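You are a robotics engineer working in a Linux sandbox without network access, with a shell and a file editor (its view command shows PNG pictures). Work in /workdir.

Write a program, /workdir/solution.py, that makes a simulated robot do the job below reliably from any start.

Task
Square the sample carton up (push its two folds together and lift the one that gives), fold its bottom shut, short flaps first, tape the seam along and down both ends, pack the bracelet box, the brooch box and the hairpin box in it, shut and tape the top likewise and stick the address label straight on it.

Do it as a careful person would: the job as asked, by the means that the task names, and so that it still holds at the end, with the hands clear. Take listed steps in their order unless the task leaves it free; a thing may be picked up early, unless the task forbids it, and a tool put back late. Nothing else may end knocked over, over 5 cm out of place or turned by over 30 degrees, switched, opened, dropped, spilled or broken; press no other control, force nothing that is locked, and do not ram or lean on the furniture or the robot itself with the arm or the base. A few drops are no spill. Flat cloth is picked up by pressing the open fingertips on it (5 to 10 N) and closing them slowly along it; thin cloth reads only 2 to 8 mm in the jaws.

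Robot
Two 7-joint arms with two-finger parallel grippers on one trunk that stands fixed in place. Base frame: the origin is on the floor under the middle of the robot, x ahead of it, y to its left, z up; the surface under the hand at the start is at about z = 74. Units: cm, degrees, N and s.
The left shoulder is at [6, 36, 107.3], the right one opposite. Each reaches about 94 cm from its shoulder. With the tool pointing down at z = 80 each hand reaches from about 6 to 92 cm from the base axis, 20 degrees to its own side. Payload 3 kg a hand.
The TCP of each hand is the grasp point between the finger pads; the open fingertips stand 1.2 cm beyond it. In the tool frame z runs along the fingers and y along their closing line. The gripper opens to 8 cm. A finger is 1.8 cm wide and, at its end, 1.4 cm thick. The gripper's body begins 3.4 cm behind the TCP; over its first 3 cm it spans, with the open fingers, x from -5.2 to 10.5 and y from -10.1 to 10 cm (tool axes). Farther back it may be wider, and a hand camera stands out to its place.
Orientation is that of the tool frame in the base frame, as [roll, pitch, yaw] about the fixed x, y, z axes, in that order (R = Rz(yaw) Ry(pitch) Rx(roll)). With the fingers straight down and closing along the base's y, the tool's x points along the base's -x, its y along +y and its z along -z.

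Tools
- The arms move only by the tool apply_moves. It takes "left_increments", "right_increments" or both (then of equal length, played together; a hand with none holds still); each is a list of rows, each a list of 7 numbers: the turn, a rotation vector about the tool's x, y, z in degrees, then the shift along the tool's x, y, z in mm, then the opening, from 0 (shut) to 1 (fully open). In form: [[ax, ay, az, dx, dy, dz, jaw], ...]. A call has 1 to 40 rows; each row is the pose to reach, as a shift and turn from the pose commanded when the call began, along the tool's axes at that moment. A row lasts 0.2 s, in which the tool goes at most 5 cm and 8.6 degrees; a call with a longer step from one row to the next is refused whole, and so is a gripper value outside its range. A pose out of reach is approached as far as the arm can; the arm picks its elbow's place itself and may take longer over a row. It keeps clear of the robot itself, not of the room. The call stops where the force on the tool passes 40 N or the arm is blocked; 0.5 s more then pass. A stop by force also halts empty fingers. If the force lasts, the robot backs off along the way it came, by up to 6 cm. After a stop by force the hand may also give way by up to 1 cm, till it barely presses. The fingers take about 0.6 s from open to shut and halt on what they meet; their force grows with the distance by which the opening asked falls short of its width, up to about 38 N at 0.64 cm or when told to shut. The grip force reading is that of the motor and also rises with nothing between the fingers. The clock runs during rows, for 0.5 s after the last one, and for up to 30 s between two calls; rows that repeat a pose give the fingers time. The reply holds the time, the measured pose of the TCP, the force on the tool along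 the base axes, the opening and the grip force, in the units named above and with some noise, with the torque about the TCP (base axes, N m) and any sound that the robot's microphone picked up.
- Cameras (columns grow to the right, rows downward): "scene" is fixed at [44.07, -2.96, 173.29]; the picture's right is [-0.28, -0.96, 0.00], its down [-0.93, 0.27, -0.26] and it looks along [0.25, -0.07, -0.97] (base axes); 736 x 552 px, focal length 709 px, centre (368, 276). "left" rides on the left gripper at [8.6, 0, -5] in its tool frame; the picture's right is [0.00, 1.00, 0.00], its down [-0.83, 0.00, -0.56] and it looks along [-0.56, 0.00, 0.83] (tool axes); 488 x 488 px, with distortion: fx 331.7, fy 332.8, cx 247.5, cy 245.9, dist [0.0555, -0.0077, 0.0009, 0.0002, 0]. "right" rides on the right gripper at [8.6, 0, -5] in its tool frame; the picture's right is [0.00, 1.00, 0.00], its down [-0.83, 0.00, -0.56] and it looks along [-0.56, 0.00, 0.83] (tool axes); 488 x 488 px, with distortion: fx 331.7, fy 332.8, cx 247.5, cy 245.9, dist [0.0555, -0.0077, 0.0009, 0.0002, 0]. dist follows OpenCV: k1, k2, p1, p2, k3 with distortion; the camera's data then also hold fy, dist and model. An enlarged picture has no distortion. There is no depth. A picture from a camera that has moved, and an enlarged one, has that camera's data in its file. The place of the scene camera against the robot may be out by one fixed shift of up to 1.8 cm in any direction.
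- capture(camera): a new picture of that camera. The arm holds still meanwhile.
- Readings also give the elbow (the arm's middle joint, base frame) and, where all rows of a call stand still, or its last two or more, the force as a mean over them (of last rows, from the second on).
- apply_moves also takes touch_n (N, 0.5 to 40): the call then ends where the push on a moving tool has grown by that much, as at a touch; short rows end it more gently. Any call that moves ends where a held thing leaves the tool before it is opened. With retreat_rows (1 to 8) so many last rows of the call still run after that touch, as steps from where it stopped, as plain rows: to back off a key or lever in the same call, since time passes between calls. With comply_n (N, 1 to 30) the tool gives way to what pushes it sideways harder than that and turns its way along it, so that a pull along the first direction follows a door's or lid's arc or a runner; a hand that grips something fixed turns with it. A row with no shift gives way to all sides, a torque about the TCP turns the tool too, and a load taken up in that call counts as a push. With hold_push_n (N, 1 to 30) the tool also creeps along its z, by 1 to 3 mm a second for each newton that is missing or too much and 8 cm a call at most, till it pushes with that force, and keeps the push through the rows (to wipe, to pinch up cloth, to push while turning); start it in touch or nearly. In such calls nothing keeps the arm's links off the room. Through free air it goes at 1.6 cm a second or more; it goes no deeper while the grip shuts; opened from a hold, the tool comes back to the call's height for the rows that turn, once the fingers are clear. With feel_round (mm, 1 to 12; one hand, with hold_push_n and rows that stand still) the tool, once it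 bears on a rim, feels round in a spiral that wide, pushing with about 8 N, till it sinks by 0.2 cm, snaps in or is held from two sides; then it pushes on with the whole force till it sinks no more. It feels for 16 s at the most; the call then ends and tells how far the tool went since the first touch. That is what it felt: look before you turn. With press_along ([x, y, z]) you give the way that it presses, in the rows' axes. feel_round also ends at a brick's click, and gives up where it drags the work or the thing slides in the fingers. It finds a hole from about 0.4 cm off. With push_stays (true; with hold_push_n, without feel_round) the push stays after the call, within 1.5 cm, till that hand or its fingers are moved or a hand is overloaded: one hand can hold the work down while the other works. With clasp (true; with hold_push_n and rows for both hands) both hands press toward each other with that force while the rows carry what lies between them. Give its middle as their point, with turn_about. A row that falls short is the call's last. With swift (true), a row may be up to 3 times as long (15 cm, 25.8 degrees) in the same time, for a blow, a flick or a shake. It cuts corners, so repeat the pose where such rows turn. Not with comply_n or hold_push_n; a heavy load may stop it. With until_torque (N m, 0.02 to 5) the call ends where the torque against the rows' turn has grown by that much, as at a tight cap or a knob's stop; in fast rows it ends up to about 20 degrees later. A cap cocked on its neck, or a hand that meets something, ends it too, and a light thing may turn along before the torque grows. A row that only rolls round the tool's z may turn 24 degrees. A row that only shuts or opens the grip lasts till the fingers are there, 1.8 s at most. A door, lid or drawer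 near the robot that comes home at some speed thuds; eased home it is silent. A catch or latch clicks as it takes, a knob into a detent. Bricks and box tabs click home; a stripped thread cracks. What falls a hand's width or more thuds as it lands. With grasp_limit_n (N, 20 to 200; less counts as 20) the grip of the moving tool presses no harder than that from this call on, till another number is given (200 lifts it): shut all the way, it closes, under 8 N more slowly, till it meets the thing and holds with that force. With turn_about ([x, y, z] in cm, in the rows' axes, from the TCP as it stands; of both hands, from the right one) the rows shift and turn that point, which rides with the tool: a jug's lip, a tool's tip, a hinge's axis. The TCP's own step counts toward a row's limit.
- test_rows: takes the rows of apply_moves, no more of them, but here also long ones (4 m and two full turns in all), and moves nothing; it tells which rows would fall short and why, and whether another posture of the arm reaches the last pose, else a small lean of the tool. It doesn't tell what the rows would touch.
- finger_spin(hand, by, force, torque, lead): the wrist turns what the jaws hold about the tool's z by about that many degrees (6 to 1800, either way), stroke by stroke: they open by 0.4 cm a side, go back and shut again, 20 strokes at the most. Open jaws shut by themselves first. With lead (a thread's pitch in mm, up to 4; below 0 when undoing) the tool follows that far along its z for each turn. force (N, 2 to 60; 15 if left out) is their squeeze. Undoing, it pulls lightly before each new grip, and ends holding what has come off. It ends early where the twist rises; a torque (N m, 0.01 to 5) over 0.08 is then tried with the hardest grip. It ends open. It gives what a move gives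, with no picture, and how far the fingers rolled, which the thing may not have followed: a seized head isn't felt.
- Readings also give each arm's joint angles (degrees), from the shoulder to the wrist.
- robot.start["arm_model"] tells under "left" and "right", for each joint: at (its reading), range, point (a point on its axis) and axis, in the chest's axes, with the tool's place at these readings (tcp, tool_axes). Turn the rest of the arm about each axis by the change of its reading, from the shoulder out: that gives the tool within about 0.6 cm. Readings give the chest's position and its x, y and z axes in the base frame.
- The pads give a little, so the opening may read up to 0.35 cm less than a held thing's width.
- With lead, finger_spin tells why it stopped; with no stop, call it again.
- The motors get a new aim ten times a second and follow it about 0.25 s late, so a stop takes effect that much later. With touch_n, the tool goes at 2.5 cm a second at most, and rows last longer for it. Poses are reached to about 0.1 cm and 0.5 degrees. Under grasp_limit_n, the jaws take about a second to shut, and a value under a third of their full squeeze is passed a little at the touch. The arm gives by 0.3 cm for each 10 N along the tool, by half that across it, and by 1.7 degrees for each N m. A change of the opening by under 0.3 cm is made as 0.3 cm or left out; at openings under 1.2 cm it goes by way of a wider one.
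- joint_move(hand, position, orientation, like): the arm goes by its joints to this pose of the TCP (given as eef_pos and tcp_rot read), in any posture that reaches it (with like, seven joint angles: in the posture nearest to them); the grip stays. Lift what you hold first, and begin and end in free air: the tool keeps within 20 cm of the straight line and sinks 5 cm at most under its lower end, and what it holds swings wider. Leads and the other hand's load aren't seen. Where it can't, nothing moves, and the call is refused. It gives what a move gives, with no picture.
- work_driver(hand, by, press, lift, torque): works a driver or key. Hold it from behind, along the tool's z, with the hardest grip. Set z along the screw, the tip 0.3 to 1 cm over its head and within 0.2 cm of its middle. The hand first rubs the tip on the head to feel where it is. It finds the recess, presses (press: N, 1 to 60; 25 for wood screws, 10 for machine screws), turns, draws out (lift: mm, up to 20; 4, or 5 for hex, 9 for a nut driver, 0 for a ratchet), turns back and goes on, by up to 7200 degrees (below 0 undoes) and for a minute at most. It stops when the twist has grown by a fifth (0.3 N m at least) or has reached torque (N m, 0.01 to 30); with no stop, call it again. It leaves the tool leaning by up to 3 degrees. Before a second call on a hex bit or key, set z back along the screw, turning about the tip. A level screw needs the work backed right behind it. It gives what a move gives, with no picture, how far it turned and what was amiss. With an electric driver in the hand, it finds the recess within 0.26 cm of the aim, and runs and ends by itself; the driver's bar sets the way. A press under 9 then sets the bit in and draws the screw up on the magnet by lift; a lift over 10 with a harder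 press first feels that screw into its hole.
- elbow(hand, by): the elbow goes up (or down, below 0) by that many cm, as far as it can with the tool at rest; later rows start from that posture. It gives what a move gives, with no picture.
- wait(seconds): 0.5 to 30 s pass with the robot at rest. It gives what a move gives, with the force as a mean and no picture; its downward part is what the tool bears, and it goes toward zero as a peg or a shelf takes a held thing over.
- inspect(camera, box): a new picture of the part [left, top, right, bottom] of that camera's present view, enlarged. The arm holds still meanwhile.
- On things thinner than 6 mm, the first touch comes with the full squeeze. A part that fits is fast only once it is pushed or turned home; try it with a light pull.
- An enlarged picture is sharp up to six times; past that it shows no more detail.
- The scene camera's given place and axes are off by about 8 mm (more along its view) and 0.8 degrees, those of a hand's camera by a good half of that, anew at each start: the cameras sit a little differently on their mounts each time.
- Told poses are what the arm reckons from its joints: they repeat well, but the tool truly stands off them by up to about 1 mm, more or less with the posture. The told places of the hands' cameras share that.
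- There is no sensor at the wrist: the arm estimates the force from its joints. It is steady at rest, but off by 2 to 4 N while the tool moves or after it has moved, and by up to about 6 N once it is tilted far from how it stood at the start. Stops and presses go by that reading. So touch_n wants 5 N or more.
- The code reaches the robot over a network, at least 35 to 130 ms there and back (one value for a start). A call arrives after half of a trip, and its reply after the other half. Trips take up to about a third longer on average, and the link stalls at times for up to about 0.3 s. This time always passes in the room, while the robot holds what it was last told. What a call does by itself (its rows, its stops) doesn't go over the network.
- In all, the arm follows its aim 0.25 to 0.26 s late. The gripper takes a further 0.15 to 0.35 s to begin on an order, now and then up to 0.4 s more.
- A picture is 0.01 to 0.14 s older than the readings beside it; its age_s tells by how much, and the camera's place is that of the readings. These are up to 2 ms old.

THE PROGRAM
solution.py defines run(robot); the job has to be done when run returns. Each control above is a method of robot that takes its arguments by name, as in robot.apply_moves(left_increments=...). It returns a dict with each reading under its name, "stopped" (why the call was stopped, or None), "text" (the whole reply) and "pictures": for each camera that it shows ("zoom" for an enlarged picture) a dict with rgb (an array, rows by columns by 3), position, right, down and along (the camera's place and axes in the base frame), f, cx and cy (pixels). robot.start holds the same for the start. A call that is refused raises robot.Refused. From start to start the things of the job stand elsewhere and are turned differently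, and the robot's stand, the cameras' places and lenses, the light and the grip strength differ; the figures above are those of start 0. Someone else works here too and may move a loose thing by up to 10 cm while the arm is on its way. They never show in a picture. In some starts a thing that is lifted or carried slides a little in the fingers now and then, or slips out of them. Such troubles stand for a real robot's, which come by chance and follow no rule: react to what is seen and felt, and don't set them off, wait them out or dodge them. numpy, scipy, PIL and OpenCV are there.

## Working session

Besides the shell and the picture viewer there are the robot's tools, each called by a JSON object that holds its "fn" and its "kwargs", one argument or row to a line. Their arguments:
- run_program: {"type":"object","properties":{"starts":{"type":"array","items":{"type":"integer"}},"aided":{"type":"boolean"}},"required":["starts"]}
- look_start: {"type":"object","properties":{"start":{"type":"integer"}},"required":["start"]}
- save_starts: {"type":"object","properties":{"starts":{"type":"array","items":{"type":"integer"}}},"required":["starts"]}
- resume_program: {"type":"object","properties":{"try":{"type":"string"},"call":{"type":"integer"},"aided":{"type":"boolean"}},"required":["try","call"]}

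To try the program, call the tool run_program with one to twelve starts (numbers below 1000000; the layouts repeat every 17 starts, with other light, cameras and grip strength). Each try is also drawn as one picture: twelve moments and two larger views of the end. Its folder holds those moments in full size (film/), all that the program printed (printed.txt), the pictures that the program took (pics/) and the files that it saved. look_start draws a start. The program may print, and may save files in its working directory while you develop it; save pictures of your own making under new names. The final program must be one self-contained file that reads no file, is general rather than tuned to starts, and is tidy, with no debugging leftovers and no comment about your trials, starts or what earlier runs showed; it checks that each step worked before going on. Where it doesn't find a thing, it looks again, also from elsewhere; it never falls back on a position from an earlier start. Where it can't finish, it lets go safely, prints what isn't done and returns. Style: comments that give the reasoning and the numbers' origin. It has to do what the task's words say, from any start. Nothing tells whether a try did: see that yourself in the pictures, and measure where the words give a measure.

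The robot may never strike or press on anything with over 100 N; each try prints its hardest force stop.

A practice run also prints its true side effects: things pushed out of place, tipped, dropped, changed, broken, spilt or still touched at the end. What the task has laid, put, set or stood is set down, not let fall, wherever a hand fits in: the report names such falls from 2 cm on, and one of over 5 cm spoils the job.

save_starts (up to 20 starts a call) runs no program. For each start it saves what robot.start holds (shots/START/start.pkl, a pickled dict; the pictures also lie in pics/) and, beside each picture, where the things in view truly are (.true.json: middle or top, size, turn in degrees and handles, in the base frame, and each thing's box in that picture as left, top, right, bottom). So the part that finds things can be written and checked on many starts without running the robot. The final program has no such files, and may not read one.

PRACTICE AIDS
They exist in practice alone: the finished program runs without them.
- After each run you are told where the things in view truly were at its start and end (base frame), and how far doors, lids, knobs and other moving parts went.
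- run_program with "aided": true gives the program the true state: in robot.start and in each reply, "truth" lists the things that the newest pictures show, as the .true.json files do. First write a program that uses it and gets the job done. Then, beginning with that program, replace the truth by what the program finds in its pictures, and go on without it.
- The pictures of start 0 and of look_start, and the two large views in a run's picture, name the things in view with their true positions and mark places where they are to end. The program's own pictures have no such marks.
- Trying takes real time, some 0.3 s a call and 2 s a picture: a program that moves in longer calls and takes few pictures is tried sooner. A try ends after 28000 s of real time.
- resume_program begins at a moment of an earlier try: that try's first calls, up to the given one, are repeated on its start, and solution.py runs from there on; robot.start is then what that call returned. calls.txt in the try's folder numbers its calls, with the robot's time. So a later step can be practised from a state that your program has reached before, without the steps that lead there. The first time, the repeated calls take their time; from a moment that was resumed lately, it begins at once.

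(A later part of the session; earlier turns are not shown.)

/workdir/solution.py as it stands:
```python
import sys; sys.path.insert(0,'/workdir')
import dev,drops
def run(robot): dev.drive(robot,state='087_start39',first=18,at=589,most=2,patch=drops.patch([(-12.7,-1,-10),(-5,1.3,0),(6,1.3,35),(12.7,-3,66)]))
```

View /workdir/runs/092_start39/film.png

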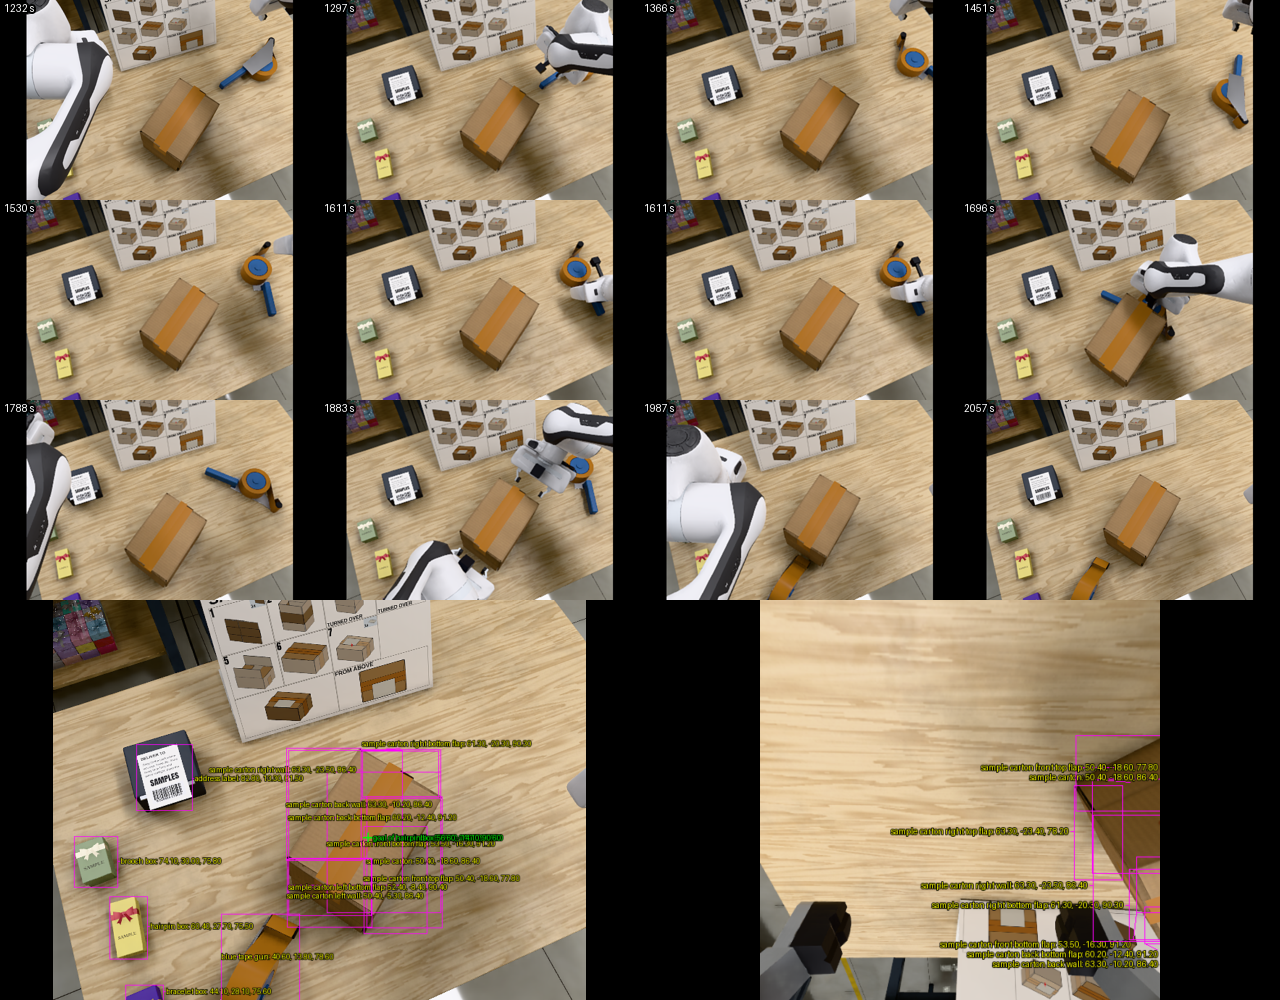

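```bash
cd /workdir && ls tools && wc -l src/*.py && cat tools/full.sh
```

```text
bad.sh
brief.sh
drop.sh
dry.py
ed.py
ends.py
full.sh
gunk.py
gunk2.py
gunk3.py
gunk4.py
gunrect.py
k.py
labk.py
last.sh
lay2.py
layouts.py
log.sh
look.py
montage.py
nulltest.py
pics.py
res.sh
sheet.py
story.sh
t_looks.py
t_survey.py
vis.py
   347 src/a_base.py
   211 src/b_things.py
   399 src/c_eyes.py
   953 src/d_job.py
  1910 total
#!/bin/bash
# full.sh [until[:n]] [most setbacks]
printf "import sys; sys.path.insert(0,'/workdir')\nimport dev\ndef run(robot): dev.drive(robot,until='$1',most=${2:-3})\n" > /workdir/solution.py
cd /workdir; python3 -c "import dev"
```

```bash
cd /workdir && cat src/a_base.py
```

```text
"""Set up a folding carton, pack three gift boxes in it, tape it shut and label it.

Lengths are in cm, angles in degrees, forces in N, all in the robot's base frame.
Everything is found with the two hand cameras, which are first calibrated on the table.
"""
import contextlib
import copy
import functools
import itertools
import math
from dataclasses import dataclass, field, replace

import cv2
import numpy as np
from scipy import ndimage
from scipy.optimize import least_squares
from scipy.spatial import ConvexHull
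from scipy.spatial.transform import Rotation

X, Y, Z = np.eye(3)
HANDS = ('left', 'right')
OTHER = {'left': 'right', 'right': 'left'}
TABLE = 74.0
SHOULDER = {'left': np.array([6.0, 36.0, 107.3]), 'right': np.array([6.0, -36.0, 107.3])}
OPEN = 8.0      # the jaws' full opening
TIP = 1.2       # the fingertips stand this far beyond the TCP


class Snag(Exception):
    """A step did not go as planned."""


# ---------------------------------------------------------------- geometry

def vec(*values):
    return np.array(values, float)


def first(items):
    return items[0]


def unit(v):
    return np.asarray(v, float) / np.linalg.norm(v)


def level(v):
    return vec(v[0], v[1], 0)


def sind(angle):
    return math.sin(math.radians(angle))


def cosd(angle):
    return math.cos(math.radians(angle))


def wrap(angle, period=360):
    return (angle + period / 2) % period - period / 2


def direction(heading):
    return vec(cosd(heading), sind(heading), 0)


def heading_of(v):
    return math.degrees(math.atan2(v[1], v[0]))


def turned(axis, angle):
    return cv2.Rodrigues(unit(axis) * math.radians(angle))[0]


def rotvec(R):
    return Rotation.from_matrix(R).as_rotvec(degrees=True)


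def angle_between(Ra, Rb):
    return float(np.linalg.norm(rotvec(Ra.T @ Rb)))


def tool(toward, lean, camera):
    """Tool axes: fingers leaning from straight down toward a level direction, camera (tool x) on a given side."""
    z = toward * sind(lean) - Z * cosd(lean)
    x = unit(camera - z * (camera @ z))
    return np.column_stack([x, np.cross(z, x), z])


def upright(camera):
    """Tool axes with the fingers straight down."""
    return tool(X, 0, camera)


@dataclass
class Pose:
    """A place and axes; for a hand also the opening of its jaws (None leaves it as it is)."""
    p: np.ndarray
    R: np.ndarray
    gap: float = None

    def __add__(self, shift):
        return Pose(self.p + shift, self.R, self.gap)

    def __matmul__(self, other):
        return Pose(self.p + self.R @ other.p, self.R @ other.R, other.gap)

    def inverse(self):
        return Pose(-self.R.T @ self.p, self.R.T)

    def place(self, points):
        return np.asarray(points, float) @ self.R.T + self.p

    def at_height(self, z):
        return Pose(vec(self.p[0], self.p[1], z), self.R, self.gap)

    def opened(self, gap):
        return Pose(self.p, self.R, gap)

    @property
    def heading(self):
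        return heading_of(self.R[:, 0])


def lying_at(p, heading):
    return Pose(np.asarray(p, float), turned(Z, heading))


def tip_at(point, R, edge, gap):
    """The pose that puts the fingertips' end, `edge` along tool x from their middle, on a point."""
    return Pose(point - R @ vec(edge, 0, TIP), R, gap)


def patch(middle, heading, length, width):
    """A block over a rectangle of the table."""
    return lying_at(level(middle) + TABLE * Z, heading), vec(length, width, 20)


def clearance(points, blocks):
    """Least distance from points to blocks (pose of the middle, size); below 0 inside one."""
    least = math.inf
    for pose, size in blocks:
        q = np.abs((points - pose.p) @ pose.R) - np.asarray(size) / 2
        least = min(least, (np.linalg.norm(np.maximum(q, 0), axis=1) + np.minimum(q.max(axis=1), 0)).min())
    return least


# ---------------------------------------------------------------- arms

class Arms:
    """Moves in the base frame, on top of the robot's tool-frame rows."""

    PARK = {'left': Pose(vec(45, 42, 108), upright(-X)), 'right': Pose(vec(45, -45, 108), upright(-X))}

    def __init__(self, robot):
        self.robot = robot
        self.readings = robot.start
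        self.sounds = []
        self.dropped = False        # whether a held thing has left the fingers
        self.aim = {hand: self.pose(hand) for hand in HANDS}

    def call(self, control, **arguments):
        reply = getattr(self.robot, control)(**arguments)
        if 'left_eef_pos' in reply:
            self.readings = reply
        self.dropped |= 'left the tool' in (reply.get('stopped') or '')
        for line in reply['text'].splitlines():
            if line.startswith('heard:'):
                self.sounds += line[6:].replace(',', ' ').split()
        return reply

    def pose(self, hand):
        R = Rotation.from_euler('xyz', self.readings[hand + '_tcp_rot'], degrees=True).as_matrix()
        return Pose(vec(*self.readings[hand + '_eef_pos']), R, self.width(hand))

    def width(self, hand):
        return self.readings[hand + '_gripper_width']

    def force(self, hand):
        return vec(*self.readings[hand + '_ft_force'])

    def wait(self, seconds):
        self.call('wait', seconds=seconds)

    def rows(self, ways, step, turn):
        """Cut the hands' ways into equally many poses, each within step and turn of the last."""
        rows = {hand: [self.aim[hand]] for hand in ways}
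        for goals in zip(*ways.values()):
            legs = {hand: (rows[hand][-1], goal) for hand, goal in zip(ways, goals)}
            count = max(1, *(math.ceil(max(np.linalg.norm(b.p - a.p) / step, angle_between(a.R, b.R) / turn) - 1e-6)
                             for a, b in legs.values()))
            for hand, (a, b) in legs.items():
                swing, gap = rotvec(a.R.T @ b.R), a.gap if b.gap is None else b.gap
                for t in np.arange(1, count + 1) / count:
                    R = a.R @ Rotation.from_rotvec(swing * t, degrees=True).as_matrix()
                    rows[hand].append(Pose(a.p + t * (b.p - a.p), R, a.gap + t * (gap - a.gap)))
        return {hand: poses[1:] for hand, poses in rows.items()}

    def move(self, ways, step=3.0, turn=7.0, settle=0, **options):
        """Go through poses ({hand: pose or list}) in straight lines; True if a touch that was asked for came."""
        rows = self.rows({hand: way if isinstance(way, list) else [way] for hand, way in ways.items()}, step, turn)
        rows = {hand: poses + poses[-1:] * settle for hand, poses in rows.items()}
        for row in range(0, len(next(iter(rows.values()))), 40):
            increments = {}
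            for hand, poses in rows.items():
                back = self.aim[hand].inverse()
                increments[hand + '_increments'] = [
                    [*map(float, rotvec(q.R)), *map(float, 10 * q.p), float(np.clip(q.gap / OPEN, 0, 1))]
                    for q in (back @ pose for pose in poses[row:row + 40])]
            stopped = self.call('apply_moves', **increments, **options)['stopped']
            for hand, poses in rows.items():
                self.aim[hand] = poses[row:row + 40][-1]
            short = [hand for hand in rows if np.linalg.norm(self.pose(hand).p - self.aim[hand].p) > 1.6
                     or angle_between(self.pose(hand).R, self.aim[hand].R) > 6]
            if stopped or short:
                for hand in rows:
                    self.aim[hand] = self.pose(hand).opened(self.aim[hand].gap)
                if stopped and 'touch_n' in options and 'as was asked' in stopped:
                    return True
                raise Snag(stopped or f'the {short[0]} hand fell short of its pose')
        return False

    def go(self, hand, way, **options):
        return self.move({hand: way}, **options)

    def shift(self, hand, by, **options):
        return self.go(hand, self.aim[hand] + by, **options)

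    def grip(self, hand, gap, **options):
        self.aim[hand] = self.aim[hand].opened(gap)
        self.go(hand, self.aim[hand], settle=5, **options)

    def within_reach(self, hand, pose):
        """The pose, drawn toward the shoulder where the reach ends."""
        while self.spare_reach(hand, pose) < -0.5:
            pose += unit(level(SHOULDER[hand] - pose.p)) / 2
        return pose

    def column(self, hand, pose, z):
        """The way up from a pose to height z."""
        return [self.within_reach(hand, pose.at_height(height))
                for height in np.linspace(pose.p[2], z, math.ceil((z - pose.p[2]) / 4) + 1)[1:]]

    def follow(self, ways, **options):
        """Move along ways of unequal length; a hand that is through waits at its end."""
        ways = {hand: way for hand, way in ways.items() if way}
        if ways:
            count = max(map(len, ways.values()))
            self.move({hand: way + way[-1:] * (count - len(way)) for hand, way in ways.items()}, **options)

    def rise(self, z, *hands):
        self.follow({hand: self.column(hand, self.aim[hand], z) for hand in hands if self.aim[hand].p[2] < z - 1}, step=4.5)

    def unwind(self, hand, z):
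        """Raise the whole arm about its shoulder. That works even where the wrist's joints are at their limits."""
        shoulder = lying_at(SHOULDER[hand], 0)
        way = [self.aim[hand]]
        axis = np.cross(way[0].p - shoulder.p, Z)
        while way[-1].p[2] < z:
            way.append(shoulder @ Pose(0 * X, turned(axis, 3)) @ shoulder.inverse() @ way[-1])
        self.go(hand, way)

    @staticmethod
    def posture(hand, pose):
        """Joint angles near the usual elbow-up posture for a pose."""
        side = 1 if hand == 'left' else -1
        bearing = heading_of(pose.p - SHOULDER[hand])
        tilt = Rotation.align_vectors([-Z], [pose.R[:, 2]])[0]
        # Joint 7 runs from -209 to 119 and follows the tool's yaw against the arm's bearing.
        roll = wrap(side * (heading_of(-tilt.apply(pose.R[:, 0])) - bearing) + 45) - 45
        return [-side * bearing, 15, 0, 120, 0, 50, roll]

    def swing(self, hand, pose, like=None):
        """Go by the joints, which also sets the arm's posture."""
        reply = self.call('joint_move', hand=hand, position=[float(x) for x in pose.p],
                          orientation=[float(x) for x in Rotation.from_matrix(pose.R).as_euler('xyz', degrees=True)],
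                          like=[float(x) for x in like or self.posture(hand, pose)])
        self.aim[hand] = (self.pose(hand) if reply['stopped'] else pose).opened(self.aim[hand].gap)
        if reply['stopped']:
            raise Snag(reply['stopped'])

    def lower_elbow(self, hand, z):
        """In straight moves the elbow creeps upward, which takes the wrist through its singular posture."""
        by = z - self.readings[hand + '_elbow'][2]
        if by < -2:
            self.call('elbow', hand=hand, by=float(by))

    def hop(self, goals, high, like=None):
        """Up, across by the joints and straight down to the goals."""
        self.rise(high, *goals)
        ways = {hand: self.column(hand, goal, max(high, goal.p[2]))[::-1] + [goal] for hand, goal in goals.items()}
        # The hand whose goal lies clearer of the other hand goes first.
        order = sorted(goals, key=lambda hand: -np.linalg.norm(ways[hand][0].p - self.aim[OTHER[hand]].p))
        for hand in order:
            try:
                self.swing(hand, ways[hand][0], like and like.get(hand))
            except self.robot.Refused:
                # No direct way: a hand that is still to move steps aside, and this one starts afresh.
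                for other in order[order.index(hand):][::-1]:
                    self.swing(other, self.PARK[other].at_height(high))
                self.swing(hand, ways[hand][0], like and like.get(hand))
        self.follow({hand: way for hand, way in ways.items()
                     if len(way) > 1 or way[0].gap not in (None, self.aim[hand].gap)}, step=4.5)

    def crossing(self, hand, goal):
        """A straight way to the goal on which the hand spins in the sense that its last joint has room for."""
        start, side = self.aim[hand], 1 if hand == 'left' else -1
        spin = (side * (self.posture(hand, goal)[6] - self.posture(hand, start)[6])
                + heading_of(goal.p - SHOULDER[hand]) - heading_of(start.p - SHOULDER[hand]))
        lean = Rotation.from_matrix((turned(Z, spin) @ start.R).T @ goal.R).as_rotvec()
        return [Pose(start.p + t * (goal.p - start.p), turned(Z, t * spin) @ start.R @ cv2.Rodrigues(t * lean)[0], start.gap)
                for t in np.linspace(0, 1, 17)]

    def carry(self, hand, goal, load, blocks):
        """Take a load (points in the tool's axes) to over the goal, no higher than it must go: it might slip."""
        way = self.crossing(hand, goal)
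        points = np.vstack([part - pose.p[2] * Z for pose in way for part in (pose.place(load), self.outline(hand, pose))])
        z = max(way[0].p[2], goal.p[2])
        while clearance(points + z * Z, blocks) < 1.5 and z < 125:
            z += 1
        self.go(hand, [self.within_reach(hand, pose.at_height(z)) for pose in way], step=2.5, settle=1)

    def park(self, *hands, high=108):
        self.hop({hand: self.PARK[hand].at_height(high) for hand in hands
                  if np.linalg.norm(self.aim[hand].p - self.PARK[hand].at_height(high).p) > 1}, high)

    def outline(self, hand, pose):
        """Points on the outside of a hand and its wrist, for judging room."""
        half = pose.gap / 2
        points = [(x, y, z) for x in (-2, 2) for y in np.linspace(-10.1, 10.1, 9) for z in (-3.4, -10)]
        points += [(x, y, z) for x, z in ((-5.2, -4.2), (6.7, -3.2), (10.5, -3.2)) for y in (-1.7, 0, 1.7)]
        points += [(x, s * (half + y), z) for x in (-0.9, 0.9) for s in (-1, 1) for y, z in ((1.4, TIP), (2.6, -3.4))]
        # The wrist's housing begins 11 cm behind the TCP, on the side of the shoulder; the forearm bulges toward the other arm.
        aside = unit(np.cross(pose.R[:, 2], SHOULDER[hand] - pose.p))
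        inward, inner = np.cross(aside, pose.R[:, 2]), aside if hand == 'right' else -aside
        housing = [pose.p - back * pose.R[:, 2] + d * inward + s * inner
                   for d in (4, 8, 12, 17) for s, back in ((-5, 11), (0, 11), (5, 11), (9, 14), (13.5, 14))]
        return np.vstack([pose.place(points), housing])

    def spare_roll(self, hand, pose):
        """How much farther the last joint could turn in the usual posture."""
        return 164 - abs(self.posture(hand, pose)[6] + 45)

    @staticmethod
    def spare_reach(hand, pose):
        """How much farther the wrist, 21 cm behind the TCP, could go from the shoulder."""
        return 78.5 - np.linalg.norm(pose.p - 21 * pose.R[:, 2] - SHOULDER[hand])
```

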